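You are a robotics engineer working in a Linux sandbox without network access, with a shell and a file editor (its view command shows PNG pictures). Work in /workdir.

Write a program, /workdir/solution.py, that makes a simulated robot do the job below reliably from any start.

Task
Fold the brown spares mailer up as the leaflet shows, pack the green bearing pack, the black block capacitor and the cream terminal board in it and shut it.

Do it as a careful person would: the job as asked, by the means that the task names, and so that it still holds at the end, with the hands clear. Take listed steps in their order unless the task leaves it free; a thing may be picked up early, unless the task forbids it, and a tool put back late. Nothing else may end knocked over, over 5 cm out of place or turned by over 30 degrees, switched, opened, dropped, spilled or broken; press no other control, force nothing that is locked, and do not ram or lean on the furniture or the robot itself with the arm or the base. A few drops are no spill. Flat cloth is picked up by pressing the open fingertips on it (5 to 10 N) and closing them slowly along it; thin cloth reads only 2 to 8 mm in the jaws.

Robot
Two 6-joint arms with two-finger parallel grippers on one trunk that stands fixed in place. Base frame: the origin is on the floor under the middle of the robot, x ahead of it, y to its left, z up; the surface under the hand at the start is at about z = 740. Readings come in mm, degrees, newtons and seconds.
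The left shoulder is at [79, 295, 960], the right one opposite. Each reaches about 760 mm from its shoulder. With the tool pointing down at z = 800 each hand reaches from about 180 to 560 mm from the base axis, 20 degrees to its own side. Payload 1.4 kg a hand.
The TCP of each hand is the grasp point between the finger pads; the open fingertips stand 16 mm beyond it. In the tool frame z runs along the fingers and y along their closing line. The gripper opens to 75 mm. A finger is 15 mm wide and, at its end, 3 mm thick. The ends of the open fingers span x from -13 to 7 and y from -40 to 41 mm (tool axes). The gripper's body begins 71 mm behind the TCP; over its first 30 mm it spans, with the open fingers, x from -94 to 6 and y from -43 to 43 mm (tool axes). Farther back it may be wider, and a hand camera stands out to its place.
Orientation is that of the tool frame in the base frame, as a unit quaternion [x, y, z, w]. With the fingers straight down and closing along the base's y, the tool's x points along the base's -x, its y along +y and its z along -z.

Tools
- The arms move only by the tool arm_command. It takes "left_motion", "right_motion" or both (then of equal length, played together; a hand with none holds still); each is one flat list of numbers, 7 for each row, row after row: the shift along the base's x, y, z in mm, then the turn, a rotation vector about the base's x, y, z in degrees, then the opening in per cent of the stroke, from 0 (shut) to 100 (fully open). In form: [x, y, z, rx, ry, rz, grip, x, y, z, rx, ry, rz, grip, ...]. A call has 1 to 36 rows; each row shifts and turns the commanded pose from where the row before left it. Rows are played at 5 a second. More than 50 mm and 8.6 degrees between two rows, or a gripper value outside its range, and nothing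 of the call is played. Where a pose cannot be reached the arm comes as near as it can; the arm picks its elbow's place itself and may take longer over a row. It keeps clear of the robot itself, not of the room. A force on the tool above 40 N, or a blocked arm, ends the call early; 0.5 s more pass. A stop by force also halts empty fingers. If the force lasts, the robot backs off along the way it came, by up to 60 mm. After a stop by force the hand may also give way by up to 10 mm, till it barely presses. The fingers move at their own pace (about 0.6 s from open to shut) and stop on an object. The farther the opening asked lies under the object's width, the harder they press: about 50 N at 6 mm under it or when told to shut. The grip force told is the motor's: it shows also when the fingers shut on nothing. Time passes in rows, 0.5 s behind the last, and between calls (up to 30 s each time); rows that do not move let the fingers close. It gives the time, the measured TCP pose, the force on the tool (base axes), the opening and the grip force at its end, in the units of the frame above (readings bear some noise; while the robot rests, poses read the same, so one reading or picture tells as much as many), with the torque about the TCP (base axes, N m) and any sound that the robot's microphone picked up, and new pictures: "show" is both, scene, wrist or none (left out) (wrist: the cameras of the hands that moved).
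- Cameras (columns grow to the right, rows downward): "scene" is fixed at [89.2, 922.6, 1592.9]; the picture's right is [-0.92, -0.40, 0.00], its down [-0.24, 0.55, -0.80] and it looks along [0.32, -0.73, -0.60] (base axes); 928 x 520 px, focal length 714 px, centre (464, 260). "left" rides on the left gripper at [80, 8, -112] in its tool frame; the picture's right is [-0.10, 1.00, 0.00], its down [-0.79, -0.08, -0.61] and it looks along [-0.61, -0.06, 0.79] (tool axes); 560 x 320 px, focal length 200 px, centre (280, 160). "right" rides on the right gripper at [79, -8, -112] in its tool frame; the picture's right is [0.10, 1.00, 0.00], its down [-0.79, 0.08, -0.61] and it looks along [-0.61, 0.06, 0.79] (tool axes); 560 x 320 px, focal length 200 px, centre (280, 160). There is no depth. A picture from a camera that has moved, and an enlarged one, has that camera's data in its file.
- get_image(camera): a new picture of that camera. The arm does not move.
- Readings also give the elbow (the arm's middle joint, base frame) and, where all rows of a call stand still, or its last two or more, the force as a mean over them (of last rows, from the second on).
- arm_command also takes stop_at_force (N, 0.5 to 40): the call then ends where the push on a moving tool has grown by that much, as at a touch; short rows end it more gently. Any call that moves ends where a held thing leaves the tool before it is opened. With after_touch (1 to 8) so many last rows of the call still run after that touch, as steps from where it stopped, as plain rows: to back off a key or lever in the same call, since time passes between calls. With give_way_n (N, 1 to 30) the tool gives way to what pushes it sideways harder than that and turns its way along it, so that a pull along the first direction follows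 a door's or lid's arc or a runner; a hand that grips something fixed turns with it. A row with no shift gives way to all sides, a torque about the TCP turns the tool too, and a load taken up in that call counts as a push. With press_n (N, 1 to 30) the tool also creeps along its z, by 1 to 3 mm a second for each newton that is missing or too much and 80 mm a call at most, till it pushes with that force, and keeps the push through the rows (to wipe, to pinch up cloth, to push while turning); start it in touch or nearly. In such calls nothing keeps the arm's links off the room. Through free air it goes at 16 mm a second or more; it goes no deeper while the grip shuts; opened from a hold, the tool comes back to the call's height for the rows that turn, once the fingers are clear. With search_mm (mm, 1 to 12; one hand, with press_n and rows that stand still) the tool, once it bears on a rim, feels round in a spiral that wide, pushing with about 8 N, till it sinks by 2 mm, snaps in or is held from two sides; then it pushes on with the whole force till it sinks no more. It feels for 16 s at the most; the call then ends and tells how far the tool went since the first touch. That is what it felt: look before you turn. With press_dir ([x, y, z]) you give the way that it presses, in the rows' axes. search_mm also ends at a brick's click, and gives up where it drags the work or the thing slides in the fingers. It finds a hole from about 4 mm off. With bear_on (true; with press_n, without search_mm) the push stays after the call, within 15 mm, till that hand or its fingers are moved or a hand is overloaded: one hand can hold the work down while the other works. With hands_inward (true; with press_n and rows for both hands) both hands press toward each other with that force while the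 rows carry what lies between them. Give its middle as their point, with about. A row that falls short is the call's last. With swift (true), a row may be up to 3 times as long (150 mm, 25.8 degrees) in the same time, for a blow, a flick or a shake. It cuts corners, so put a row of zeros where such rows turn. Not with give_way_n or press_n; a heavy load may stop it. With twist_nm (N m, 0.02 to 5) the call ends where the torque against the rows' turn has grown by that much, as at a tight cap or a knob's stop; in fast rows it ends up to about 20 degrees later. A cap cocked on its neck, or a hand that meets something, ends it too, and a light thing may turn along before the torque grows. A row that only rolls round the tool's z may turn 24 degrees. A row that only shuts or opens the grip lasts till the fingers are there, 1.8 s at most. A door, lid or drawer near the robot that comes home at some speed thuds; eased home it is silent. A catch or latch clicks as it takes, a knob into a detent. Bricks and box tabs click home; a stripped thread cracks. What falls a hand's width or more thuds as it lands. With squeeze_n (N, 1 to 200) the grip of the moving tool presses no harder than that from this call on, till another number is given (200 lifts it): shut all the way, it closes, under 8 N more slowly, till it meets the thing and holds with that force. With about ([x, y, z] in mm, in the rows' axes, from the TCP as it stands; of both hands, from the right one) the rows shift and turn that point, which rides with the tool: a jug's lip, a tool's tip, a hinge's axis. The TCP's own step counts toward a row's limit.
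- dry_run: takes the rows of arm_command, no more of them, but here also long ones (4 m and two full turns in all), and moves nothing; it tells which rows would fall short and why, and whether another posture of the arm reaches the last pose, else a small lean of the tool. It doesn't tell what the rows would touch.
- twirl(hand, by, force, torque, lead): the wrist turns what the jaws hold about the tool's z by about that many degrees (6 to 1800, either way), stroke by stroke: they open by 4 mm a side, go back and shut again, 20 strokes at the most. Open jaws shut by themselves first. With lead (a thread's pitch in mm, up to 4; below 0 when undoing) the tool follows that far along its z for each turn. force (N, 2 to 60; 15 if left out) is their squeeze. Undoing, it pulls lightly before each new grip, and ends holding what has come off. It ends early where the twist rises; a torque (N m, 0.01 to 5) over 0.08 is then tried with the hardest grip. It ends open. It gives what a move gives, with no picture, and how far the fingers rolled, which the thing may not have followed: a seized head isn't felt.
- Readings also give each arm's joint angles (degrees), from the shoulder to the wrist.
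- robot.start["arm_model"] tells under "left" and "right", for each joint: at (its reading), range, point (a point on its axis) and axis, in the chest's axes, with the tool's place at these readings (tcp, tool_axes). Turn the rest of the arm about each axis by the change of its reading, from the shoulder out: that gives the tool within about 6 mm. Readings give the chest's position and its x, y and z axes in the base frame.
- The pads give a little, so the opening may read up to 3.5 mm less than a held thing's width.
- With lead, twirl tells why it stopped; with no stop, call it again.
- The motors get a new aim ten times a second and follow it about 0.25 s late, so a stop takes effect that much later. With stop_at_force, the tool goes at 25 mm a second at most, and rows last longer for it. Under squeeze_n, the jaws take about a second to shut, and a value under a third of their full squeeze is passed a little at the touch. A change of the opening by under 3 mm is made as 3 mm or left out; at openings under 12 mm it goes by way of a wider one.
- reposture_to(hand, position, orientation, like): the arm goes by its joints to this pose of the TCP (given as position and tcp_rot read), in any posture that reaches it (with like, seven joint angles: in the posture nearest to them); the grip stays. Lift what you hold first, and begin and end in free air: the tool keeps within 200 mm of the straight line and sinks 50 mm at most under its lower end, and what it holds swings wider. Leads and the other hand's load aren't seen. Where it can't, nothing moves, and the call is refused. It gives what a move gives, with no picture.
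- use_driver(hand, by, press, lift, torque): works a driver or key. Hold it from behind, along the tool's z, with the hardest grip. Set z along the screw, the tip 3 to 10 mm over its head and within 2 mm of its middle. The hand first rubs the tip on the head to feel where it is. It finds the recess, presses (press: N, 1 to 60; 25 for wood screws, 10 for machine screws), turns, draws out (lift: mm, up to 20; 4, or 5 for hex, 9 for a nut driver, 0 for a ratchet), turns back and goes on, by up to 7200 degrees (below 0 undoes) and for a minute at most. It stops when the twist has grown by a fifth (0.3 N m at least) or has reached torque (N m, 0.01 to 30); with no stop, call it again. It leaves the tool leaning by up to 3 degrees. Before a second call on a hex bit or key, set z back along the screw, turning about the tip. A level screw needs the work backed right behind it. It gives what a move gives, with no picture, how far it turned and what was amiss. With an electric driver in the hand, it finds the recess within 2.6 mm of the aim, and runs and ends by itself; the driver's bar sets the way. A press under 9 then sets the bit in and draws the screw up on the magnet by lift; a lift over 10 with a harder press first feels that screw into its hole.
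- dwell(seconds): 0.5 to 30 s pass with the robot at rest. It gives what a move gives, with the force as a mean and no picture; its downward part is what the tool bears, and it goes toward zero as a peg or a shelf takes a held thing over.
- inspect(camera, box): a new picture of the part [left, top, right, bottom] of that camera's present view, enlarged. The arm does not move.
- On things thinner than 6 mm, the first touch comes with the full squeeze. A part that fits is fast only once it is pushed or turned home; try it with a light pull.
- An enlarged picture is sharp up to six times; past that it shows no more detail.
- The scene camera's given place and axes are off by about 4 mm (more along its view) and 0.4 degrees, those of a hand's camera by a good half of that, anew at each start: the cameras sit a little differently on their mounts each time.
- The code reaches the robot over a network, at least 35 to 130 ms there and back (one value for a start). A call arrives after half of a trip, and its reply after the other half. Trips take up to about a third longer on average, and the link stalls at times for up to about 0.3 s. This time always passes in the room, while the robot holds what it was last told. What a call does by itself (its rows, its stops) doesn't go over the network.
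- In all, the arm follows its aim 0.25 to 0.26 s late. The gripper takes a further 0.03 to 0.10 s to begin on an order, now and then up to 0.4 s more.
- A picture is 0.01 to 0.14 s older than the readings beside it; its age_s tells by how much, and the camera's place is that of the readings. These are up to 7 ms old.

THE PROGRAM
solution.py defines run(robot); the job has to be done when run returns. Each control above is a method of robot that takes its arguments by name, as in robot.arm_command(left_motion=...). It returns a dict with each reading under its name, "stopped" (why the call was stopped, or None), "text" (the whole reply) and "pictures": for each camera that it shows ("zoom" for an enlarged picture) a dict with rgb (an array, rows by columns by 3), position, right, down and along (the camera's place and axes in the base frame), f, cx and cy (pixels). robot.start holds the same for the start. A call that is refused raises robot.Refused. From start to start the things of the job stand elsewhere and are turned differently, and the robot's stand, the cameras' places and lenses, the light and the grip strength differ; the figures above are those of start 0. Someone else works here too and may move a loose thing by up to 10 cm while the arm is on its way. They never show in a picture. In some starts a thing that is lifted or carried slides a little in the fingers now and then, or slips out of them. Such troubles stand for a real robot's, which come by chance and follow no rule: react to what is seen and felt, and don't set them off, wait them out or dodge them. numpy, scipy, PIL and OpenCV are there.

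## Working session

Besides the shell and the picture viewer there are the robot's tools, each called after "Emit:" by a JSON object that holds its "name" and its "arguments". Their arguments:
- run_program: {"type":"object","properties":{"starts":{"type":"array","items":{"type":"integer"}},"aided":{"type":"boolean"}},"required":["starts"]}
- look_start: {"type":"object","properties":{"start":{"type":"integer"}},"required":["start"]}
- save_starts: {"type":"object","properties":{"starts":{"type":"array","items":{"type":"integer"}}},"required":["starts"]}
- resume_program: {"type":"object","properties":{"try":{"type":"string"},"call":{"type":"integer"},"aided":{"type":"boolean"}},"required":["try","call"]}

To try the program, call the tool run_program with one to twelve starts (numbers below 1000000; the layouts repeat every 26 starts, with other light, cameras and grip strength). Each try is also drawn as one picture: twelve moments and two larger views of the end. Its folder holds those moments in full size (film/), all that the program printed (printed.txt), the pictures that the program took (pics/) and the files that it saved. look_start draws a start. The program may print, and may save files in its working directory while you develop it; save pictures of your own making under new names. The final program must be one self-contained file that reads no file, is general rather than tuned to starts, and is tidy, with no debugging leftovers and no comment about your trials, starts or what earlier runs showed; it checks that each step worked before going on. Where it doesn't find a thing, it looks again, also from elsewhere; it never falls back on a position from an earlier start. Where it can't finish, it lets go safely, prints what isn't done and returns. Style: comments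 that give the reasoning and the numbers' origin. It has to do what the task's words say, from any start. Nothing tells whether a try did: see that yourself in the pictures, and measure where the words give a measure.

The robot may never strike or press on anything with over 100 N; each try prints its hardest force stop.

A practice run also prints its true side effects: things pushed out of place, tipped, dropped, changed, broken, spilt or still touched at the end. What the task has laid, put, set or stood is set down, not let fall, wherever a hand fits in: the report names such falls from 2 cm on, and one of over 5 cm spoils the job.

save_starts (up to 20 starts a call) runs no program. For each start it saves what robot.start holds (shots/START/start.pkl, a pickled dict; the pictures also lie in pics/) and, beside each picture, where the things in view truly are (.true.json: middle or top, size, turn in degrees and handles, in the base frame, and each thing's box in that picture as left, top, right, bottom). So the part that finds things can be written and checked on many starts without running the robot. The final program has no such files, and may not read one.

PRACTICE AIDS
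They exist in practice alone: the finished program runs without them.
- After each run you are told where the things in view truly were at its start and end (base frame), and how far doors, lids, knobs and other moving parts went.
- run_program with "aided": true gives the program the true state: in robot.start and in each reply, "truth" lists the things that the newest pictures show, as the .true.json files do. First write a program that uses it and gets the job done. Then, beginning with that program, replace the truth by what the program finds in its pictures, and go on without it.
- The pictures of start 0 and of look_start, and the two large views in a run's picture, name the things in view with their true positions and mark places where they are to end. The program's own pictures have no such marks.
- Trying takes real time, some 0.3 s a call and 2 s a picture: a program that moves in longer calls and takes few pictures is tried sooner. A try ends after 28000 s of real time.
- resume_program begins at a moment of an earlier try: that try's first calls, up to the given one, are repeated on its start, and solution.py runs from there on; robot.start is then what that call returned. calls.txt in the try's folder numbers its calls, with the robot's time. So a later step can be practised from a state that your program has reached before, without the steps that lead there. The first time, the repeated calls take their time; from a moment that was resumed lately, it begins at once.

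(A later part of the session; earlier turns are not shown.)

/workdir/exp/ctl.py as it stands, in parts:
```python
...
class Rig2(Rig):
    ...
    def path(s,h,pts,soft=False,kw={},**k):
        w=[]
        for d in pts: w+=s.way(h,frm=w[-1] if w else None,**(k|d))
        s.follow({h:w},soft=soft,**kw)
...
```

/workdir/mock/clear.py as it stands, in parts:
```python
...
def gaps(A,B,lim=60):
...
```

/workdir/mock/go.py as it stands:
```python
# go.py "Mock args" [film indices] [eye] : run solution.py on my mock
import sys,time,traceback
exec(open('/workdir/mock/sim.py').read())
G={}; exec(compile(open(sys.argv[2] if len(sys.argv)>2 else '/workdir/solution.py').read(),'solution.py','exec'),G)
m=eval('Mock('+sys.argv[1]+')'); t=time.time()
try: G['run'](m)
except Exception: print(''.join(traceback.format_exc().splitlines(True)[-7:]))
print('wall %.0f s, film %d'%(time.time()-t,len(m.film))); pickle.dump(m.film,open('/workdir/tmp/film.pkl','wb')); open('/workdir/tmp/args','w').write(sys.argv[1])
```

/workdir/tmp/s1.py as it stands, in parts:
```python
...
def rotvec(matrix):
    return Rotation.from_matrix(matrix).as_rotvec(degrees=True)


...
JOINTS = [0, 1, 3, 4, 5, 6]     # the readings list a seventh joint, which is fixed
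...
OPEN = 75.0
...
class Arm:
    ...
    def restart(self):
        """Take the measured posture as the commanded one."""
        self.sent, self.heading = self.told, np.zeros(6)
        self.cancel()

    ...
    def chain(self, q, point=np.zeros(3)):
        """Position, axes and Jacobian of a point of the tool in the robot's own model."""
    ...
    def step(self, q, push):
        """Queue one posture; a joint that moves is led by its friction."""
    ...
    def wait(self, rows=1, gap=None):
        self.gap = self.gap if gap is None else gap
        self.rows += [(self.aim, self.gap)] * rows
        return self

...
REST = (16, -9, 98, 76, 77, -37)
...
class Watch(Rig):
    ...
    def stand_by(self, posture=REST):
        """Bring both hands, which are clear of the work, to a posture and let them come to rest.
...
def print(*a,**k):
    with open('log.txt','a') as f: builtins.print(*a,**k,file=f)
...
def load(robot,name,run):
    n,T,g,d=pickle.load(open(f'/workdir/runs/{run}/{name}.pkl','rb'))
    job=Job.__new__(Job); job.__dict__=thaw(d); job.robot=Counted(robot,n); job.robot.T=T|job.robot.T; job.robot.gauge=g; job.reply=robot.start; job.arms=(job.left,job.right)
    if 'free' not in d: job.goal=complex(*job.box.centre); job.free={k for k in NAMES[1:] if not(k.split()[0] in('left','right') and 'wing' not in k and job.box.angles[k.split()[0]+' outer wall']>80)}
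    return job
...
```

```bash
cd /workdir; cat src/g_parts.py src/h_place.py
```

```text
# ------------------------------------------------------------------------------ moving the parts

HOME = 412              # both hands reach all of the mailer with the middle of its base at this x
ROW = 65                # half the packed row's length with 2 mm of play; the wings come down at 73
PACKING_LEAN = 20       # keeps the gripper's body off the lid while the fingers are in the box
LEANS = range(10, 51, 5)        # beyond 50 degrees the hand's camera meets the table


class Dropped(Stuck):
    pass


def grip_pose(centre, floor, bearing, lean):
    """The pose that has a part's middle between the pads and the fingertips 5 mm over what it lies
    on. The hand leans toward its camera's side, which has this bearing."""
    camera = turn(Z, bearing) @ X
    axes = attitude(-camera * sin(lean) - Z * cos(lean), camera)
    pad = axes @ [-5, 0, -8] - camera * max(0, lean - 40)      # a far part is taken by its near end
    return np.array([*(centre - pad[:2]), floor + 5 + lowest(axes)]), axes


def across_length(part):
    """The quarter turns from a part's yaw at which the jaws close along its length."""
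    return range(4) if part.size[0] == part.size[1] else (1, 3)


class Handler(Watch):
    def lift(self, arm, height=90):
        """Queue the way straight up to this height over the table."""
        arm.to(by=Z * max(0, TABLE + height - arm.pose(arm.wanted)[0][2]), speed=200)

    def retreat(self):
        """After a stop: lay a held part back, let go of the card and draw both hands clear."""
        for arm in self.arms:
            arm.cancel()
        for arm in self.arms:
            source, arm.source = arm.source, None
            with suppress(Stuck):
                if source and arm.opening > 20:
                    self.lift(arm, 85)
                    self.set_down(arm.swing(source[0] + 80 * Z, source[1]), *source, arm.opening)
                arm.to().wait(2, min(OPEN, arm.opening + 15))
                if arm.pose()[0][2] < TABLE + 150:
                    arm.back(70)
                self.lift(arm, 150)
            with suppress(Stopped):
                self.play(squeeze_n=200)
        self.regain(REST)
        self.stand_by()

    def attempt(self, step, *details):
        """Do a step and stand by, or back off if it goes wrong. Tells whether it went through."""
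        try:
            step(*details)
            self.stand_by()
            return True
        except (Stopped, OutOfReach, Dropped) as trouble:
            print('TROUBLE', repr(trouble))  #d
            self.retreat()
            return False

    def grips(self, arm, part, quarters, leans):
        """The reachable grips of a part as (bearing, lean). First come those that lean least, roll
        the wrist least and keep the open fingers away from the other parts. A part that is only
        to be shifted may be taken askew if need be."""
        found = []
        for skews in [(0,), (15, -15), (30, -30)][:len(leans)]:
            for bearing in np.add.outer(part.yaw + 90 * np.array(quarters), skews).ravel():
                for lean in leans:
                    p, axes = grip_pose(part.centre, part.floor, bearing, lean)
                    if arm.reaches(p, axes) and arm.reaches(p + 50 * Z, axes):
                        tight = max(0, *(48 - np.linalg.norm(p[:2] + side * axes[:2, 1] - other.centre)
                                         for other in self.parts if other is not part for side in (-41, 41)))
                        found.append((lean + abs(arm.solve(p, axes)[5]) / 10 + 4 * tight, bearing, lean))
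                        break
            if found:
                break
        return [grip[1:] for grip in sorted(found)]

    def close_up(self, arm, part):
        """Measure a part with the camera of the hand that hovers over it."""
        view = self.view(arm.name, corners((130, 130, 25), *part.centre, part.floor))
        return self.spot(part, [view], [part.centre], 0.9)

    def pick(self, arm, part, quarters, leans):
        """Take up a part. Gives the grip's bearing and lean, the part's width in the jaws and how
        far toward the camera's side it lies off the pads, or None if no such grip is in reach."""
        sought = False      # whether a second search has borne out its place
        for _ in range(6):
            if not (grips := self.grips(arm, part, quarters, leans)):
                return None
            hover, axes = grip_pose(part.centre, part.floor, *grips[0])
            self.give_room(arm)
            arm.swing(hover + 25 * Z - 35 * axes[:, 2], axes, OPEN).wait(2)
            self.play()
            if not (self.close_up(arm, part) or sought):
                self.lift(arm, 150)
                before = part.centre
                self.find(part)
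                sought = np.linalg.norm(part.centre - before) < 6
                continue
            near = [grip for grip in self.grips(arm, part, quarters, leans)
                    if abs(wrap(grip[0] - grips[0][0])) < 35]
            if not near or np.linalg.norm(part.centre - hover[:2]) > 25:
                continue
            bearing, lean = near[0]
            p, axes = grip_pose(part.centre, part.floor, bearing, lean)
            arm.to(p + 27 * Z, axes)
            self.settle(arm, 2)
            arm.to(p, speed=60)
            self.settle(arm, 2.5, 1)
            print('   grip miss', arm.miss(), 'lean', lean)  #d
            off = arm.miss() @ turn(Z, bearing) @ X
            if arm.miss()[2] > -7:      # else a fingertip stands on something
                arm.wait(4, 0)
                self.play()
                # Across the capacitor the fingers fit between its lugs, 9 mm in.
                width = part.size[int(abs(sin(bearing - part.yaw)) < 0.7)]
                print('   opening', arm.opening, width)  #d
                if -14 < arm.opening - width < 4 + 50 * abs(sin(2 * (bearing - part.yaw))):
                    arm.source, width = (p, axes), arm.opening + 1.5
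                    arm.to(by=32 * Z, speed=80)
                    return bearing, lean, width, off
            arm.wait(3, OPEN).to(by=50 * Z)
            sought = False
        raise Stuck(f"the {part.name} could not be picked up")

    def lower(self, arm, p, axes, width):
        """Lower the held part to 7 mm over its place. Gives the height by which it hangs up."""
        self.play()
        if arm.opening > width - 8:
            arm.to(p + 7 * Z, axes, speed=70)
            self.play()
            if arm.miss()[2] > -6:
                self.settle(arm, 2, 2)
        if arm.opening < width - 8:
            raise Dropped("a part slipped from the fingers")
        return -arm.miss()[2]

    def set_down(self, arm, p, axes, width, slide=0):
        """Let the held part bear on what is under it, slide it along and let go."""
        self.lower(arm, p, axes, width)
        arm.to(p - Z, speed=30).to(push=-2 * Z)
        if np.any(slide):
            self.slide_part(arm, p - Z + slide, unit(slide))
        arm.wait(1).to().wait(2, width + 9)
        arm.source = None

    def slide_part(self, arm, p, way):
        """A part slides under about 1 N, and each one that it meets takes as much again."""
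        for force in (1.2, 2, 2.8):
            arm.to(p, push=force * way - Z, speed=25).wait(1)
            self.play()
            print('   slid, short by %.1f' % (arm.miss() @ way))  #d
            if arm.miss() @ way < 1.5:
                break

    def shift_part(self, arm, part, costs):
        """Lay a part at the cheapest of the table's places that this hand reaches, if it can be
        turned so that it can later be packed from there."""
        if not (held := self.pick(arm, part, range(4), LEANS)):
            raise Stuck(f"the {part.name} is out of reach")
        taken, lean, width, _ = held
        laid = copy.copy(part)
        laid.floor, options = TABLE, []
        for cell in np.argsort(costs, axis=None)[:400:20]:
            laid.centre = self.table.grid.reshape(-1, 3)[cell, :2]
            inward = np.angle(complex(*(arm.points[0][:2] - laid.centre)), deg=True)
            for bearing in inward + np.array([0, 22, -22, 45, -45, 70, -70]):
                p, axes = grip_pose(laid.centre, TABLE, bearing, lean)
                if arm.reaches(p, axes) and arm.reaches(p + 50 * Z, axes):
                    laid.yaw = part.yaw + bearing - taken
                    packable = any(arm.reaches(*grip_pose(laid.centre, TABLE, laid.yaw + 90 * quarter, PACKING_LEAN), 10)
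                                   for quarter in across_length(part))
                    options.append((not packable, len(options), p, axes, laid.centre, laid.yaw))
            if options:
                break
        else:
            options = [(True, 0, *grip_pose(part.centre, part.floor, taken, lean), part.centre, part.yaw)]
        _, _, p, axes, part.centre, part.yaw = min(options)
        part.floor = self.floor_at(part.centre)
        arm.swing(p + 35 * Z, axes)
        self.set_down(arm, p, axes, width)
        arm.to(by=50 * Z, gap=min(OPEN, width + 20)).wait(2)
        self.play()
        seen = self.close_up(arm, part)
        self.lift(arm, 110)
        if not seen:
            self.find(part)

    def parking_costs(self, arm, part, goal):
        """How ill each place on the table suits a part while the mailer is placed and folded."""
        table, places = self.table, self.table.places
        centroids = np.linspace(complex(*self.box.centre) + heading(self.box.yaw) * CENTROID,
                                goal + heading(-90) * CENTROID, 5)
        # How far to the side the hands pass low over the table while they fold, with a part's radius.
        swept = np.interp(places.real - HOME, [40, 70, 195, 225, 265, 300], [355, 330, 330, 265, 265, 150])
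        reach = np.abs(places - complex(*arm.points[0][:2]))
        lacks = [(8, 48 - table.room), (8, table.edge + 40 - places.real), (8, 255 - places.real),
                 (5, 50 - table.distance(table.under(self.box))),
                 (1, 280 - np.abs(places[..., None] - centroids).min(2)),
                 (3, swept + (places - goal).imag * arm.side),
                 (1, reach - 500), (5, reach - 590), (5, 230 - reach)]
        lacks += [(5, 85 - np.abs(places - complex(*other.centre)))
                  for other in self.parts if other is not part]
        return sum(weight * np.maximum(lack, 0) for weight, lack in lacks)

    def hand_for(self, part):
        """The hand on the part's side, unless only the other one reaches it."""
        near = self.left if part.centre[1] > 0 else self.right
        return near if self.grips(near, part, range(4), LEANS) else self.other(near)

    def park(self, goal):
        """Move the parts off the blank and out of the way of its turning and folding."""
        for _ in range(7):
            gains = []
            for part in self.parts:
                arm = self.hand_for(part)
                costs = self.parking_costs(arm, part, goal)
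                now = self.table.at(costs, complex(*part.centre))
                costs = costs + 0.05 * np.abs(self.table.places - complex(*part.centre))
                gains.append((now - costs.min(), arm, part, costs))
            gain, arm, part, costs = max(gains, key=lambda option: option[0])
            print('   gains', [round(g[0]) for g in gains], 'best', round(costs.min()))  #d
            if gain < 30:
                return
            if not self.attempt(self.shift_part, arm, part, costs):
                self.find(part)

    def in_box(self, part):
        """A part's outline in the mailer's frame."""
        outline = corners(part.size) @ turn(Z, part.yaw).T + [*(part.centre - self.box.centre), 0]
        return outline @ turn(Z, self.box.yaw)

    def packed(self, part):
        return (np.abs(self.in_box(part).mean(0)[:2]) < (75, 50)).all()

    def free_span(self, side):
        """The ends of the free stretch along the box on that side of the parts that are in it."""
        taken = [side * self.in_box(part)[:, 0] for part in self.parts if self.packed(part)]
        return side * np.max(taken), side * INSIDE

    def pack_part(self, part, side, middle):
        """The parts lie across the box in a row. The first goes to `middle`; the others are lowered
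        halfway between it and a side wall, then slid to their end of the row, clear of the wings."""
        arm = self.hand_for(part)
        f, box = self.box.frame(arm), self.box.frame(self.right)
        if not (held := self.pick(arm, part, across_length(part), [PACKING_LEAN])):
            self.shift_part(arm, part, np.abs(self.table.places - complex(*f.at(200, 10, 0)[:2])))
            if not (held := self.pick(arm, part, across_length(part), [PACKING_LEAN])):
                raise OutOfReach(f"the {part.name} lies the wrong way round")
        _, _, width, off = held
        x, slide, floor = middle, 0, TABLE + CARD
        if side:
            near, far = self.free_span(side)
            x = (near + far) / 2
            slide = -side * max(0, side * x + part.size[1] / 2 - ROW)
            if abs(far - near) < part.size[1] + 4:      # no room on the floor, but enough for two layers
                x, slide, floor = np.clip(x, -40, 40), 0, floor + 20
        here = f.axes.T @ (arm.pose(arm.wanted)[0] - f.origin)
        outward = self.box.yaw + (0 if arm.side > 0 else 180)
        p, axes = grip_pose(box.at(x - arm.side * off, -3, 0)[:2], floor, outward, PACKING_LEAN)
        arm.to(f.at(max(here[0], 200), here[1], here[2])).swing(f.at(190, -12, here[2]), axes)
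        arm.to(f.at(150, -12, 82))
        for _ in range(3):
            arm.to(np.r_[p[:2], TABLE + 82] + f.way(0, -5, 0))
            self.settle(arm, 3, 2)
            hang = self.lower(arm, p, axes, width)
            print('   hang', hang)  #d
            if hang < 6:
                break
            aside = 4 * side * (1 if hang < 25 else -1)     # off its neighbour, or off the wall
            p, x, slide = p + box.way(aside, 0, 0), x + aside, slide - aside
        else:
            raise Stopped(f"the {part.name} doesn't go in")
        self.set_down(arm, p, axes, width, box.way(slide, 0, 0))
        p = p + box.way(slide, 0, 0)
        for last in (False, False, True):
            part.centre, part.yaw, part.floor = box.at(x + slide, -3, 0)[:2], self.box.yaw + 90, floor
            arm.to(p + f.way(0, -3, 75), speed=80).wait(2)
            self.play()
            self.close_up(arm, part)
            out = np.max(side * self.in_box(part)[:, 0]) - ROW
            print('   out', out)  #d
            if out < 4.5 or last:
                break
            arm.to(p + 3 * Z, speed=70).wait(4, 0)
            p = p - box.way(side * out, 0, 0)
            self.slide_part(arm, p, box.way(-side, 0, 0))
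            arm.to().wait(2, width + 9)
        self.lift(arm, 130)

    def pack(self):
        left, first, right = sorted(self.parts, key=lambda part: -part.centre[1])
        for part, side in ((first, 0), (left, -1), (right, 1)):
            for _ in range(4):
                if not self.attempt(self.pack_part, part, side, (left.size[1] - right.size[1]) / 2):
                    self.find(part)
                self.look()
                if self.packed(part):
                    break
            else:
                raise Stuck(f"the {part.name} could not be packed")

# ------------------------------------------------------- bringing the blank in front of the robot

# Places on the right half of the flat blank's rim that a fingertip can push, with the bearing of
# the inward normal there.
RIM = [(40, -114.3, 90), (75, -114.3, 90), (137.3, -80, 180), (165, -53.3, 90), (190, -52, 90),
       (209, 0, 180), (212, 30, 180), (212, -30, 180), (165, 53.3, 270), (190, 52, 270),
       (137.3, 80, 180), (125.8, 182, 180), (105, 207.7, 251), (72.3, 245, 180), (30, 276, 270)]
GYRATION = 135.0    # the mean lever of the table's friction about the centroid
DIG = 0.45          # rubber fingertips grip the table by about 1, so they jam near 1; see Arm.digs
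OUTLINE = np.array([complex(*corner[:2]) for *_, outline in PANELS.values() for corner in outline])


def pushes():
    """Contact, inward normal, pole and turn of each push tried. While the fingertip sticks to the
    rim, friction's ellipsoidal limit surface makes the blank turn about a pole fixed in it."""
    found = []
    for x, y, bearing in RIM + [(-x, y, 180 - bearing) for x, y, bearing in RIM]:
        for slant in (-20, 0, 20):
            contact, force = complex(x, y), heading(bearing + slant)
            rate = (np.conj(contact - CENTROID) * force).imag / GYRATION ** 2
            pole = CENTROID + 1j * force / rate
            found += [(contact, heading(bearing), pole, np.sign(rate) * length / abs(contact - pole))
                      for length in (8, 16, 30, 50, 80, 120, 170)]
    contact, normal, pole, angle = np.array(found).T
    return contact, normal, pole, angle.real


class Placer(Handler):
    def flat_goal(self):
        """A place for the flat blank, clear of the leaflet and other things. Its wings are in easy
        reach at x = 380, but the front of its base has to be on the table."""
        goals = (np.arange(HOME, 340, -5)[:, None] + 1j * np.arange(-25, 16, 10)).ravel()
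        room = self.table.at(self.table.room, goals[:, None] + heading(-90) * OUTLINE).min(1)
        best = max(380, self.table.edge + 57)
        return goals[np.argmax(10 * np.minimum(room, 14) - np.abs(goals.real - best) - np.abs(goals.imag + 5))]

    def room(self):
        """The table's room with the parts counted as things in the way."""
        return np.min([self.table.room] + [np.abs(self.table.places - complex(*part.centre)) - 33
                                           for part in self.parts], axis=0)

    def ranked_pushes(self):
        """The pushes in the order of their worth, looking three pushes ahead."""
        contact, normal, pole, angle = pushes()
        feet = np.array([complex(*arm.points[0][:2]) for arm in self.arms])
        goal, edge, room = self.goal, self.table.edge, self.room()
        centre, yaw = np.array([complex(*self.box.centre)]), np.array([heading(self.box.yaw)])
        start = centre + yaw * CENTROID
        first, total, ranking = np.arange(len(pole))[None], 0, []
        for weight in (1, 1.5, 2):
            centre, yaw = centre[:, None], yaw[:, None]
            path = [centre + yaw * (pole + (contact - pole) * np.exp(1j * angle * part))
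                    for part in (0, 0.5, 1)]
            entry = self.table.at(room, path[0] - 18 * yaw * normal)
            poses = [(centre + yaw * pole * (1 - np.exp(1j * angle * part)), yaw * np.exp(1j * angle * part))
                     for part in (0.5, 1)]
            centre, yaw = poses[1]
            middle = centre + yaw * CENTROID
            span = np.abs(np.array(path)[..., None] - feet)
            fine = ((np.real(path).min(0) > max(edge + 15, 235)) & (entry > 14)
                    & ((span.max(0) < 570) & (span.min(0) > 230)).any(-1)
                    & (middle.real > min(edge + 70, start.real))
                    & (middle.real < max(goal.real + 90, start.real))
                    & (np.abs(middle.imag) < max(70, np.abs(start.imag))))
            off = middle - goal - heading(-90) * CENTROID
            cost = np.sqrt(off.real ** 2 + 0.3 * off.imag ** 2 + (150 * np.angle(yaw * 1j)) ** 2)
            total = np.where(fine, total + weight * np.maximum(cost, 4), np.inf).ravel()
            best = np.argsort(total)[:4000]
            for place, way in poses:
                rim = place.ravel()[best, None] + way.ravel()[best, None] * OUTLINE
                total[best] += 8 * np.maximum(10 - self.table.at(room, rim), 0).sum(1)
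            best = best[np.argsort(total[best])][:250]
            first, total = np.broadcast_to(first, fine.shape).ravel()[best, None], total[best, None]
            centre, yaw = centre.ravel()[best], yaw.ravel()[best]
            ranking = [*first[np.isfinite(total)], *ranking]
        return list(dict.fromkeys(ranking))

    def push_blank(self, skip):
        """One push at the rim, with the shut fingertips sliding on the table."""
        centre, yaw = complex(*self.box.centre), heading(self.box.yaw)
        for index in self.ranked_pushes()[skip:60]:
            contact, normal, pole, angle = (column[index] for column in pushes())
            track = [contact - 18 * normal] + [pole + (contact - 4 * normal - pole) * np.exp(1j * a)
                                               for a in np.linspace(0, angle, 5)]
            track = [np.array([p.real, p.imag, TABLE]) for p in centre + yaw * np.array(track)]
            for roll, lean in product((0, 70, -70), (5, -5, 15, 25, 35)):
                for arm in sorted(self.arms, key=lambda a: np.linalg.norm(a.points[0] - track[3])):
                    out = unit((track[3] - arm.points[0]) * [1, 1, 0])
                    axes = attitude(out * sin(lean) - Z * cos(lean), turn(Z, roll) @ -out)
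                    if (all(arm.reaches(p, axes) for p in (track[0], track[5], track[3],
                                                          track[0] + 60 * Z, track[5] + 90 * Z))
                            and all(arm.digs(a, axes, unit(b - a)) < DIG for a, b in zip(track, track[1:]))):
                        print('   push',arm.name,contact,lean,roll,'-> %.0f %.0f %.0f'%((q:=centre+yaw*pole*(1-np.exp(1j*angle))).real,q.imag,self.box.yaw+np.degrees(angle))); self.predicted=q,self.box.yaw+np.degrees(angle)  #d
                        return self.slide_tip(arm, [p + lowest(axes) * Z for p in track], axes)
        raise Stuck("no hand reaches a rim of the blank to push it into place")

    def slide_tip(self, arm, track, axes):
        self.give_room(arm)
        arm.swing(track[0] + 60 * Z, axes, gap=0).to(track[0] + 8 * Z)
        self.settle(arm, 3)
        arm.to(track[0], speed=40).to(push=-6 * Z)
        for a, b in zip(track, track[1:]):
            arm.to(b, push=-6 * Z + 5 * unit(b - a), speed=70)
        arm.wait(1).to(push=-4 * Z).to(by=3 * Z - 3 * unit(track[-1] - track[-2]))
        self.lift(arm)

    def place_blank(self):
        """Turn the front wall toward the robot, where both hands reach all of the mailer."""
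        skip = 0
        self.look_flat()
        for _ in range(25):
            before = self.box
            off = complex(*before.centre) - self.goal
            if abs(off.real) < 8 and abs(off.imag) < 22 and abs(wrap(before.yaw + 90)) < 5:
                return
            self.attempt(self.push_blank, skip)
            self.look_flat()
            moved = np.linalg.norm(self.box.centre - before.centre) + 2 * abs(wrap(self.box.yaw - before.yaw))
            skip = 0 if moved > 2.5 else skip + 1
        raise Stuck("the blank could not be pushed into place")

    def set_out(self):
        views = self.calibrate()
        for part in self.parts:
            self.find(part, views)
        self.table = Table(views, self.box, self.parts)
        self.goal = self.flat_goal()
        print('edge', self.table.edge, 'goal', self.goal)  #d
        self.park(self.goal)
        self.place_blank()
```

```bash
cd /workdir; cat src/dev.py; cat t/mock.py; cat mk.sh b.sh lg.sh t/a.py t/r.py
```

```text
# ======== development only
import pickle, sys, traceback, builtins, time
np.set_printoptions(precision=1, suppress=True, linewidth=200)
def print(*a,**k):
    with open('log.txt','a') as f: builtins.print(*a,**k,file=f)
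class Counted:
    def __init__(s,robot,n=0): s.robot=robot; s.n=n; s.start=robot.start; s.Refused=robot.Refused; s.T={}; s.told={}; s.gauge=np.zeros(2); s.eat(robot.start)
    def eat(s,r):
        s.seen=set()
        for t in r.get('truth') or []: n=t['name'].replace('brown spares mailer ','').replace(' flap',''); s.T[n]=t; s.seen.add(n)
    def __getattr__(s,k):
        if k.startswith('_'): raise AttributeError(k)
        f=getattr(s.robot,k)
        def call(**kw):
            s.n+=1; r=f(**kw); s.eat(r)
            if 'left_position' in r:
                with open('trace.pkl','ab') as o: pickle.dump((s.n,k,kw,{a:b for a,b in r.items() if a not in('pictures','truth')}),o)
            for l in r['text'].split('\n'):
                if l=='taken' or 'cx and cy' in l or 'stops so far' in l: continue
                if ':' not in l or 'reach' in l or 'stop' in l or 'sound' in l or 'heard' in l: print('  !!',s.n,l[:260])
            return r
        return call
def short(n): return ''.join(w[0] for w in n.split()).upper() if ' ' in n else n
def true_box(job):
    T=job.robot.T; m=T['brown spares mailer']; b=Mailer(m['centre'][:2]+job.robot.gauge,m['yaw']); b.angles|={n:T[n]['now'] for n in b.angles if n in T}; return b
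def tell(job,tag=''):
    rb=job.robot; T=rb.T
    if 'brown spares mailer' not in T: return print(f"[{tag}] c{rb.n} t{job.reply['t']:.0f}")
    m=T['brown spares mailer']; b=true_box(job); new={n:t['now'] for n,t in sorted(T.items()) if 'now' in t and n in rb.seen and abs(t['now']-rb.told.get(n,0))>1.4}; rb.told|=new
    print(f"[{tag}] c{rb.n} t{job.reply['t']:.0f} box({b.centre[0]:.0f},{b.centre[1]:.0f},{m['yaw']:.0f},tilt{m['tilt']:.0f})",' '.join(f"{short(n)}{v:.0f}" for n,v in new.items()))
    for p in job.parts:
        if p.name in rb.seen:
            t=T[p.name]; c=np.array(t['centre'])+[*rb.gauge,0]
            if np.linalg.norm(c-rb.told.get(p.name,0))>2.5:
                f=b.frame(job.right); rb.told[p.name]=c; print('     ',p.name[:5],c,'yaw',t['yaw'],'in box',f.axes.T@(c-f.origin),'%.0f tilt %.0f'%(wrap(t['yaw']-b.yaw),t['tilt']))
_vi=View.__init__
def _vinit(self,picture,*a,**k):
    _vi(self,picture,*a,**k); self.args=({k:picture[k] for k in('f','cx','cy')}|{'png':cv2.imencode('.png',picture['rgb'][...,::-1])[1]},copy.deepcopy(a),k)
View.__init__=_vinit
def freeze(o):
    if type(o) in(Arm,Mailer,Part,Table): return ('obj',type(o).__name__,o.__dict__)
    if type(o) is View: return ('view',o.args,o.position,o.axes,o.cast)
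    if type(o) is dict: return {k:freeze(v) for k,v in o.items()}
    if type(o) is list: return [freeze(v) for v in o]
    return o
def thaw(o):
    if type(o) is tuple and o and isinstance(o[0],str) and o[0]=='obj': c=globals()[o[1]]; n=c.__new__(c); n.__dict__=o[2]; return n
    if type(o) is tuple and o and isinstance(o[0],str) and o[0]=='view':
        p,a,k=o[1]; v=View(p|{'rgb':cv2.imdecode(p['png'],1)[...,::-1]},*a,**k); v.position,v.axes=o[2:4]; return v
    if type(o) is dict: return {k:thaw(v) for k,v in o.items()}
    if type(o) is list: return [thaw(v) for v in o]
    return o
def record(job,kind,views,**more):
    aided='brown spares mailer' in job.robot.T
    pickle.dump(freeze(dict(views=list(views),box=job.box,parts=job.parts,true=true_box(job) if aided else None,T=job.robot.T,gauge=job.robot.gauge,**more)),open(f'{kind}{job.robot.n:03d}.pkl','wb'))
def shot(job,views,tag):
    I=[cv2.resize(cv2.imdecode(v.args[0]['png'],1),(560,320)) for v in views]
    cv2.imwrite(f'z{job.robot.n:03d}.jpg',cv2.putText(np.hstack(I),f'{job.robot.n} {tag}',(5,25),0,.8,(0,255,255),2))
def differ(b,t): return f"d({b.centre[0]-t.centre[0]:.1f},{b.centre[1]-t.centre[1]:.1f},{wrap(b.yaw-t.yaw):.1f}) "+' '.join(f'{short(n)}{b.angles[n]-t.angles[n]:+.0f}' for n in NAMES if abs(b.angles[n]-t.angles[n])>2.5)
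def looked(job,views,expected,loose,share,box):
    record(job,'look',views,expected=expected,loose=loose,found=box); tag=' '.join(map(short,loose)); job.robot.seen=set(job.robot.T); tell(job,'look '+tag); shot(job,views,tag)
    print(f'      share {share:.2f}',f'({box.centre[0]:.0f},{box.centre[1]:.0f},{box.yaw:.0f})',' '.join(f'{short(n)}{box.angles[n]:.0f}' for n in dict.fromkeys([*loose,'front wall','back wall','lid'])),'|',differ(box,true_box(job)) if 'brown spares mailer' in job.robot.T else '')
Job.looked=looked
def save(job,name):
    job.play(); rb=job.robot
    pickle.dump((rb.n,rb.T,rb.gauge,freeze({k:v for k,v in job.__dict__.items() if k not in('robot','arms','reply')})),open(name+'.pkl','wb')); print('CHECKPOINT',name,'call',rb.n)
def load(robot,name,run):
    n,T,g,d=pickle.load(open(f'/workdir/runs/{run}/{name}.pkl','rb'))
    job=Job.__new__(Job); job.__dict__=thaw(d); job.robot=Counted(robot,n); job.robot.T=T|job.robot.T; job.robot.gauge=g; job.reply=robot.start; job.arms=(job.left,job.right)
    if 'free' not in d: job.goal=complex(*job.box.centre); job.free={k for k in NAMES[1:] if not(k.split()[0] in('left','right') and 'wing' not in k and job.box.angles[k.split()[0]+' outer wall']>80)}
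    return job
def probe(job,arm,tag='',pic=()):
    job.play()
    if pic and 'brown spares mailer' in job.robot.T:
        I=[]; seen=set()
        for cam in pic: I.append(cv2.resize(job.robot.get_image(camera=cam)['pictures'][cam]['rgb'][...,::-1],(560,320))); seen|=job.robot.seen
        job.robot.seen=seen; cv2.imwrite(f'z{job.robot.n:03d}.jpg',cv2.putText(np.hstack(I),f'{job.robot.n} {tag}',(5,25),0,.8,(0,255,255),2))
    tell(job,tag); a=arm; f=job.box.frame(a)
    J=a.chain(a.q+a.offset,TIP)[2]; lag=np.where(a.heading>0,a.friction[1],a.friction[0])*(a.heading!=0)
    tau=np.radians(a.aim-a.q-lag)*STIFFNESS; w=1/(STIFFNESS*np.abs(FRICTION).mean(0)); F=np.linalg.lstsq(J[:3].T/1000*w[:,None],tau*w,rcond=None)[0]
    print('     ',a.name[0],'tip',f.axes.T@(a.pose()[0]-f.origin),'miss',f.axes.T@a.miss(),'F',f.axes.T@F,'dq',a.wanted-a.q,'gap',a.opening)
Job.probe=probe
_cal=Job.calibrate
def calibrate(job):
    views=_cal(job); T=job.robot.T
    if 'brown spares mailer' in T: m=T['brown spares mailer']; job.robot.gauge=job.box.centre-m['centre'][:2]; print('gauge',job.robot.gauge,job.box.yaw-m['yaw'])
    job.robot.seen=set(T); tell(job,'calibrated'); record(job,'survey',views); return views
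Job.calibrate=calibrate
_spot=Job.spot
def spot(job,part,views,guesses,*a,**k):
    record(job,'spot'+part.name[0],views if len(views)<8 else [],guesses=[np.array(g) for g in guesses]); ok=_spot(job,part,views,guesses,*a,**k)
    if len(views)==1: shot(job,views,part.name)
    if part.name in job.robot.T and ok: t=job.robot.T[part.name]; print('      err',part.centre-job.robot.gauge-t['centre'][:2],wrap(part.yaw-t['yaw'],dict(g=90,b=360,c=180)[part.name[0]]))
    return ok
Job.spot=spot
_flat=Job.look_flat
def look_flat(job): _flat(job); job.robot.seen=set(job.robot.T); tell(job,'flat')
Job.look_flat=look_flat
def guarded(job,steps):
    try:
        for name in steps: t=time.process_time(); (getattr(job,name) if isinstance(name,str) else name)(); print(f'== {name} done, cpu {time.process_time()-t:.0f}')
    except Exception:
        print(traceback.format_exc()); builtins.print('FAILED',traceback.format_exc()[-200:])
        for a in job.arms: a.rows=[]
        job.probe(job.right,'failed',['scene','left','right'])
def mockjob(robot):
    job=Job.__new__(Job); rb=Counted(robot); Rig.__init__(job, rb); job.parts=[]; job.goal=400+0j; job.free=set(NAMES[1:])
    for a in job.arms: a.offset=np.array(robot.cal[a.name][0]); a.shift=np.array(robot.cal[a.name][1])
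    SAG[:]=0; PLAY[:]=0
    job.box=true_box(job)
    def look(job,*a,**k): job.stand_by(); job.box=true_box(job); tell(job,'look'); print('    hits',robot.report())
    Job.look=look
    def pr(job,arm,tag='',pic=()): probe(job,arm,tag+' f%d'%len(robot.film)) if job.play() is None else 0; print('    hits',robot.report())
    Job.probe=pr
    global save,print
    save=lambda *a:None; print=builtins.print
    job.stand_by()
    return job
#!/bin/bash
# mk.sh main.py "mock args"
cd /workdir; cat src/[a-z]_*.py src/dev.py $1 > tmp/s1.py; OMP_NUM_THREADS=1 timeout 550 python3 mock/go.py "$2" tmp/s1.py
#!/bin/bash
# b.sh main.py : build a development solution.py
cd /workdir; cat src/[a-z]_*.py src/dev.py $1 > solution.py
#!/bin/bash
# lg.sh run from to : compact log
sed -n "/${2:-.}/,/${3:-ZZZZ}/p" /workdir/runs/$1/log.txt | grep -v "File \|~~~\|^    [a-z]\|<function\|^before\|^after\|^moved\|\^\^\^" | sed 's/ dq \[[^]]*\]//; s/  */ /g; s/\[ /[/g; s/,tilt0//; s/; the commanded pose.*//; s/out of reach, approached as far as the arm can/OOR/' | awk '{ if ($0 ~ /^ (r|l) tip|^ share/) printf " %s", $0; else printf "\n%s", $0 } END {print ""}' | cut -c1-230
def run(robot):
    job=Job(Counted(robot))
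    guarded(job,['set_out',lambda:save(job,'placed'),'walls','sides','fill',lambda:save(job,'packed'),'flaps','shut'])
def run(robot):
    job=load(robot,'placed','056_start15')
    guarded(job,[lambda:job.attempt(job.prise,job.right,(45,-WALL),-Y,57.8,0)])
```

```bash
cd /workdir; cp -r src tmp/src_062; grep -h "would meet\|short by" runs/062_start*/log.txt | cut -c1-250 | head -20; cat t/m1.py; cat tmp/sub.py; grep -n "def \|^class" mock/go.py mock/*.py | head -50
```

```text
  !! 304 left hand out of reach, approached as far as the arm can: row 14 (row 14: the arm would meet the other arm; short by 6.0 mm and 0.0 degrees)
  !! 304 right hand out of reach, approached as far as the arm can: row 14 (row 14: the arm would meet the other arm; short by 18.0 mm and 0.0 degrees)
  !! 313 left hand out of reach, approached as far as the arm can: row 14 (row 14: the arm would meet the other arm; short by 6.0 mm and 0.0 degrees)
  !! 313 right hand out of reach, approached as far as the arm can: row 14 (row 14: the arm would meet the other arm; short by 16.0 mm and 0.0 degrees)
  !! 322 left hand out of reach, approached as far as the arm can: row 14 (row 14: the arm would meet the other arm; short by 11.0 mm and 2.0 degrees)
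  !! 322 right hand out of reach, approached as far as the arm can: row 14 (row 14: the arm would meet the other arm; short by 10.0 mm and 0.0 degrees)
  !! 276 left hand out of reach, approached as far as the arm can: row 15 (row 15: the arm would meet the other arm; short by 12.0 mm and 2.0 degrees)
  !! 276 right hand out of reach, approached as far as the arm can: row 15 (row 15: the arm would meet the other arm; short by 8.0 mm and 0.0 degrees)
   slid, short by -0.6
   slid, short by -6.6
  !! 294 left hand out of reach, approached as far as the arm can: row 14 (row 14: the arm would meet the other arm; short by 6.0 mm and 0.0 degrees)
  !! 294 right hand out of reach, approached as far as the arm can: row 14 (row 14: the arm would meet the other arm; short by 20.0 mm and 0.0 degrees)
  !! 303 right hand out of reach, approached as far as the arm can: row 14 (row 14: the arm would meet the other arm; short by 6.0 mm and 0.0 degrees)
   slid, short by -2.8
   slid, short by -3.5
  !! 133 right hand out of reach, approached as far as the arm can: row 1 (row 1: the arm can't take that pose from this posture; short by 0.0 mm and 3.0 degrees)
  !! 256 left hand out of reach, approached as far as the arm can: row 11 (row 11: the arm would meet the robot's body; short by 18.0 mm and 0.0 degrees)
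  !! 267 left hand out of reach, approached as far as the arm can: row 11 (row 11: the arm would meet the robot's body; short by 12.0 mm and 0.0 degrees)
  !! 277 left hand out of reach, approached as far as the arm can: row 11 (row 11: the arm would meet the robot's body; short by 8.0 mm and 0.0 degrees)
  !! 287 left hand out of reach, approached as far as the arm can: row 11 (row 11: the arm would meet the robot's body; short by 14.0 mm and 0.0 degrees)
def run(robot):
    job=mockjob(robot); robot.trace=None
    for al in ((-0.6,0.65,-0.5),(-0.45,0.8,-0.5),(-0.7,0.6,-0.4),(-0.5,0.7,-0.6)):
        f=LidFrame(job.right,job.box)
        print(al,[job.right.reaches(f.on_lid(45,72,a)+5*f.ray(a+90),f.aim(al,-Y),8) for a in (25,0,-30,-62)])
    job.attempt(job.lean_lid,job.right,0); job.look(); print(robot.near())
def sub(p,pairs):
    p='/workdir/src/'+p; s=open(p).read()
    for a,b in pairs:
        if isinstance(a,tuple): i=s.index(a[0]); j=s.index(a[1],i) if a[1] else len(s); s=s[:i]+b+s[j:]
        else:
            assert s.count(a)==1,(p,a,s.count(a)); s=s.replace(a,b)
    open(p,'w').write(s)
mock/clear.py:4:def setup(**k):
mock/clear.py:8:def place(h,p,axes,opening=0):
mock/clear.py:12:def fold(ang):
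mock/clear.py:14:def gaps(A,B,lim=60):
mock/sim.py:8:def box(x0,x1,y0,y1): return [(x0,y0),(x1,y0),(x1,y1),(x0,y1)]
mock/sim.py:9:def panels():
mock/sim.py:22:class Refused(Exception): pass
mock/sim.py:23:class Mock:
mock/sim.py:25:    def __init__(s,blank=(400,0,-90),edge=335,items=(),cal=CAL18,start=18,K=1.1,mu=.85,angles={},mt=.9,rigid=False):
mock/sim.py:28:        def mesh(name,V,ex,mass=0):
mock/sim.py:30:        def blk(x,y,z): return [(a,b,c) for a in x for b in y for c in z]
mock/sim.py:31:        def cyl(a,b,r):
mock/sim.py:35:        def panel(n):
mock/sim.py:64:    def run(s,T,q1):
mock/sim.py:91:    def read(s):
mock/sim.py:96:        def body(n): b=d.body(n); R=b.xmat.reshape(3,3); return {'centre':b.xpos*1e3,'yaw':np.degrees(np.arctan2(R[1,0],R[0,0])),'tilt':np.degrees(np.arccos(min(1,R[2,2])))}
mock/sim.py:99:    def arm_command(s,left_motion=None,right_motion=None,squeeze_n=None,**k):
mock/sim.py:111:    def dwell(s,seconds): s.n+=1; s.run(seconds,s.qc); return s.read()
mock/sim.py:112:    def get_image(s,**k): s.n+=1; return s.read()
mock/sim.py:113:    def report(s):
mock/sim.py:115:    def near(s,a=0,b=None,margin=22,skip=('tip',)):
mock/sim.py:124:    def draw(s,qpos,eye,at,W=400,H=300,f=620):
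mock/sim.py:137:    def sheet(s,idx,eye,at,name='/workdir/tmp/m.png',cols=3):
```

```bash
cd /workdir; cat > t/dry.py <<'EOF'
import glob
def rehearse(job,step,*details):
    log=[]
    def play(**k):
        n=max(len(a.rows) for a in job.arms)
        for a in job.arms: a.wait(n-len(a.rows))
        log.extend(zip(*[[r for r in a.rows] for a in job.arms]))
        for a in job.arms:
            if a.rows: a.sent=a.rows[-1][0]; a.opening=a.rows[-1][1]
            a.rows=[]; a.q=a.wanted.copy(); a.told=a.q
    job.play=play; job.dwell=lambda s:play(); job.probe=lambda *a:play(); job.clicks=0
    for a in job.arms: a.q=a.told=np.array(REST,float); a.restart(); a.gap=OPEN; a.learn_friction=lambda:None
    err=None
    try: step(*details); job.stand_by()
    except Stuck as e: err=repr(e); 
    return log,err
def dry(robot,job,log,home):
    q=np.array([[l[0],r[0]] for l,r in log]); g=np.array([[l[1],r[1]] for l,r in log]); keep=[0]
    for i in range(1,len(q)):
        if np.abs(q[i]-q[keep[-1]]).max()>7 or (i+1<len(q) and np.abs(q[i]-q[keep[-1]]).max()>2.5 and np.abs(q[i+1]-q[i]).max()<.01): keep.append(i)
    keep=[i for i in keep if np.abs(q[i]-REST).max()>15]
    out=[]
    for s in range(0,len(keep),31):
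        idx=keep[s:s+31]; path=np.concatenate([np.linspace(home,q[idx[0]],6)[1:-1],q[idx]]); gaps=np.concatenate([g[[idx[0]]*4],g[idx]]); m={}
        for k,a in enumerate(job.arms):
            flat=[]; last=home[k]
            for aim,gp in zip(path[:,k],gaps[:,k]):
                (p0,A0,_),(p1,A1,_)=a.chain(last),a.chain(aim); flat+=[*(p1-p0),*rotvec(A1@A0.T),np.clip(gp/OPEN,0,1)*100]; last=aim
            m[a.name+'_motion']=[float(v) for v in flat]
        try: text=robot.dry_run(**m)['text']
        except robot.Refused as e: text='REFUSED '+str(e)
        with open('raw.txt','a') as f: f.write(text+'\n----\n')
        out.append((idx,text))
    return out,q
EOF
cat > t/d1.py <<'EOF'
def run(robot):
    job=load(robot,'s2','062_start1'); home=np.array([np.array(robot.start[a.name+'_joint angles'])[JOINTS] for a in job.arms])
    log,err=rehearse(job,job.lean_lid,job.right,0); print(len(log),err)
    for idx,text in dry(robot,job,log,home)[0]: print(idx,text)
    job=load(robot,'ears','062_start22')
    log,err=rehearse(job,job.roll_side,job.left,True); print(len(log),err,job.box.centre,job.box.yaw)
    for idx,text in dry(robot,job,log,home)[0]: print(idx,text)
EOF
cat t/dry.py t/d1.py > tmp/dd.py; ./b.sh tmp/dd.py
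```

```text
(no output)
```

Emit:
{"name": "run_program", "arguments": {"starts": [1], "aided": true}}

```text
start 1: the program ran to its end; ended at 3 s after 5 calls; force stops 0; side effects: none; picture: runs/063_start1/film.png
truly, at the start (base frame, mm): brown spares mailer middle [431.0, -9.0, 742.0], turned -158.0 degrees; green bearing pack middle [389.0, 268.0, 749.0], turned -34.0 degrees; brown spares mailer inside top [433.0, -13.0, 743.0], turned -158.0 degrees; black block capacitor middle [547.0, 202.0, 750.0], turned 5.0 degrees; cream terminal board middle [363.0, -365.0, 751.0], turned 88.0 degrees; brown spares mailer right back ear middle [362.0, -128.0, 742.0], turned to -0.0 degrees (shut 90.0, open 0.0); brown spares mailer right inner wall middle [263.0, -78.0, 742.0], turned to -0.0 degrees (shut 90.0, open 0.0); brown spares mailer right wall top middle [293.0, -66.0, 742.0], turned to -0.0 degrees (shut 90.0, open 0.0); brown spares mailer right outer wall middle [323.0, -54.0, 742.0], turned to -0.0 degrees (shut 90.0, open 0.0); brown spares mailer right front ear middle [298.0, 27.0, 742.0], turned to -0.0 degrees (shut 90.0, open 0.0); brown spares mailer front wall middle [399.0, 70.0, 742.0], turned to -0.0 degrees (shut 90.0, open 0.0); brown spares mailer right lid wing middle [405.0, -204.0, 742.0], turned to -0.0 degrees (shut 90.0, open 0.0); brown spares mailer back wall middle [464.0, -88.0, 742.0], turned to -0.1 degrees (shut 90.0, open 0.0); brown spares mailer left front ear middle [501.0, 111.0, 742.0], turned to -0.0 degrees (shut 90.0, open 0.0); brown spares mailer lid middle [496.0, -166.0, 742.0], turned to -0.0 degrees (shut 90.0, open 0.0); brown spares mailer left outer wall middle [540.0, 36.0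, 742.0], turned to -0.0 degrees (shut 90.0, open 0.0)
truly, at the end (base frame, mm): brown spares mailer middle [431.0, -9.0, 742.0], turned -158.0 degrees; green bearing pack middle [389.0, 268.0, 749.0], turned -34.0 degrees; brown spares mailer inside top [433.0, -13.0, 743.0], turned -158.0 degrees; black block capacitor middle [547.0, 202.0, 750.0], turned 5.0 degrees; cream terminal board middle [363.0, -365.0, 751.0], turned 88.0 degrees; brown spares mailer right back ear middle [362.0, -128.0, 742.0], turned to -0.0 degrees (shut 90.0, open 0.0); brown spares mailer right inner wall middle [263.0, -78.0, 742.0], turned to -0.0 degrees (shut 90.0, open 0.0); brown spares mailer right wall top middle [293.0, -66.0, 742.0], turned to -0.0 degrees (shut 90.0, open 0.0); brown spares mailer right outer wall middle [323.0, -54.0, 742.0], turned to -0.0 degrees (shut 90.0, open 0.0); brown spares mailer right front ear middle [298.0, 27.0, 742.0], turned to -0.0 degrees (shut 90.0, open 0.0); brown spares mailer front wall middle [399.0, 70.0, 742.0], turned to -0.0 degrees (shut 90.0, open 0.0); brown spares mailer right lid wing middle [405.0, -204.0, 742.0], turned to -0.0 degrees (shut 90.0, open 0.0); brown spares mailer back wall middle [464.0, -88.0, 742.0], turned to -0.1 degrees (shut 90.0, open 0.0); brown spares mailer left front ear middle [501.0, 111.0, 742.0], turned to -0.0 degrees (shut 90.0, open 0.0); brown spares mailer lid middle [496.0, -166.0, 742.0], turned to -0.0 degrees (shut 90.0, open 0.0); brown spares mailer left outer wall middle [540.0, 36.0, 742.0], turned to -0.0 degrees (shut 90.0, open 0.0)
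truly, parts that move: brown spares mailer right back ear turns from 90 (shut) to 0 (open) degrees: -0 at the start, -0 to -0 on the way, -0 at the end; brown spares mailer right inner wall turns from 90 (shut) to 0 (open) degrees: -0 at the start, -0 to -0 on the way, -0 at the end; brown spares mailer right wall top turns from 90 (shut) to 0 (open) degrees: -0 at the start, -0 to -0 on the way, -0 at the end; brown spares mailer right outer wall turns from 90 (shut) to 0 (open) degrees: -0 at the start, -0 to -0 on the way, -0 at the end; brown spares mailer right front ear turns from 90 (shut) to 0 (open) degrees: -0 at the start, -0 to -0 on the way, -0 at the end; brown spares mailer front wall turns from 90 (shut) to 0 (open) degrees: -0 at the start, -0 to -0 on the way, -0 at the end; brown spares mailer right lid wing turns from 90 (shut) to 0 (open) degrees: -0 at the start, -0 to -0 on the way, -0 at the end; brown spares mailer back wall turns from 90 (shut) to 0 (open) degrees: -0.1 at the start, -0.1 to -0.1 on the way, -0.1 at the end
```

```bash
cd /workdir; cut -c1-900 runs/063_start1/log.txt
```

```text
51 None
[1, 2, 3, 4, 5, 6, 7, 8, 9, 10, 11, 13, 16, 19, 24, 26, 28, 30, 31, 32, 33, 34, 35, 36, 37, 38, 39, 40, 41, 42, 43] left hand would fall short: row 16, 17 (row 16: the arm would meet the other arm; short by 11.0 mm and 0.0 degrees; another posture of the arm reaches the last pose)
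right hand would fall short: row 16, 17 (row 16: the arm would meet the other arm; short by 10.0 mm and 1.0 degrees; another posture of the arm reaches the last pose)
[44, 45] every row is in reach
felt -0.3
156 None [420.  -14.2] -81.54352015837074
[1, 2, 3, 4, 5, 6, 7, 8, 9, 11, 13, 16, 19, 22, 26, 28, 30, 32, 34, 36, 38, 40, 43, 51, 54, 58, 61, 64, 66, 67, 71] left hand would fall short: row 21 (row 21: the arm would meet the robot's body; short by 6.0 mm and 0.0 degrees; another posture of the arm reaches the last pose)
[72, 74, 76, 78, 80, 81, 82, 83, 85, 87, 89, 90, 91, 92, 93, 94, 95, 96, 97, 98, 99, 101, 102, 105, 106, 108, 110, 112, 114, 116, 117] every row is in reach
[122, 124, 126, 129, 130, 131, 132, 133, 134, 139, 141, 143, 144, 145, 146, 147, 148, 149, 150, 151] every row is in reach
```

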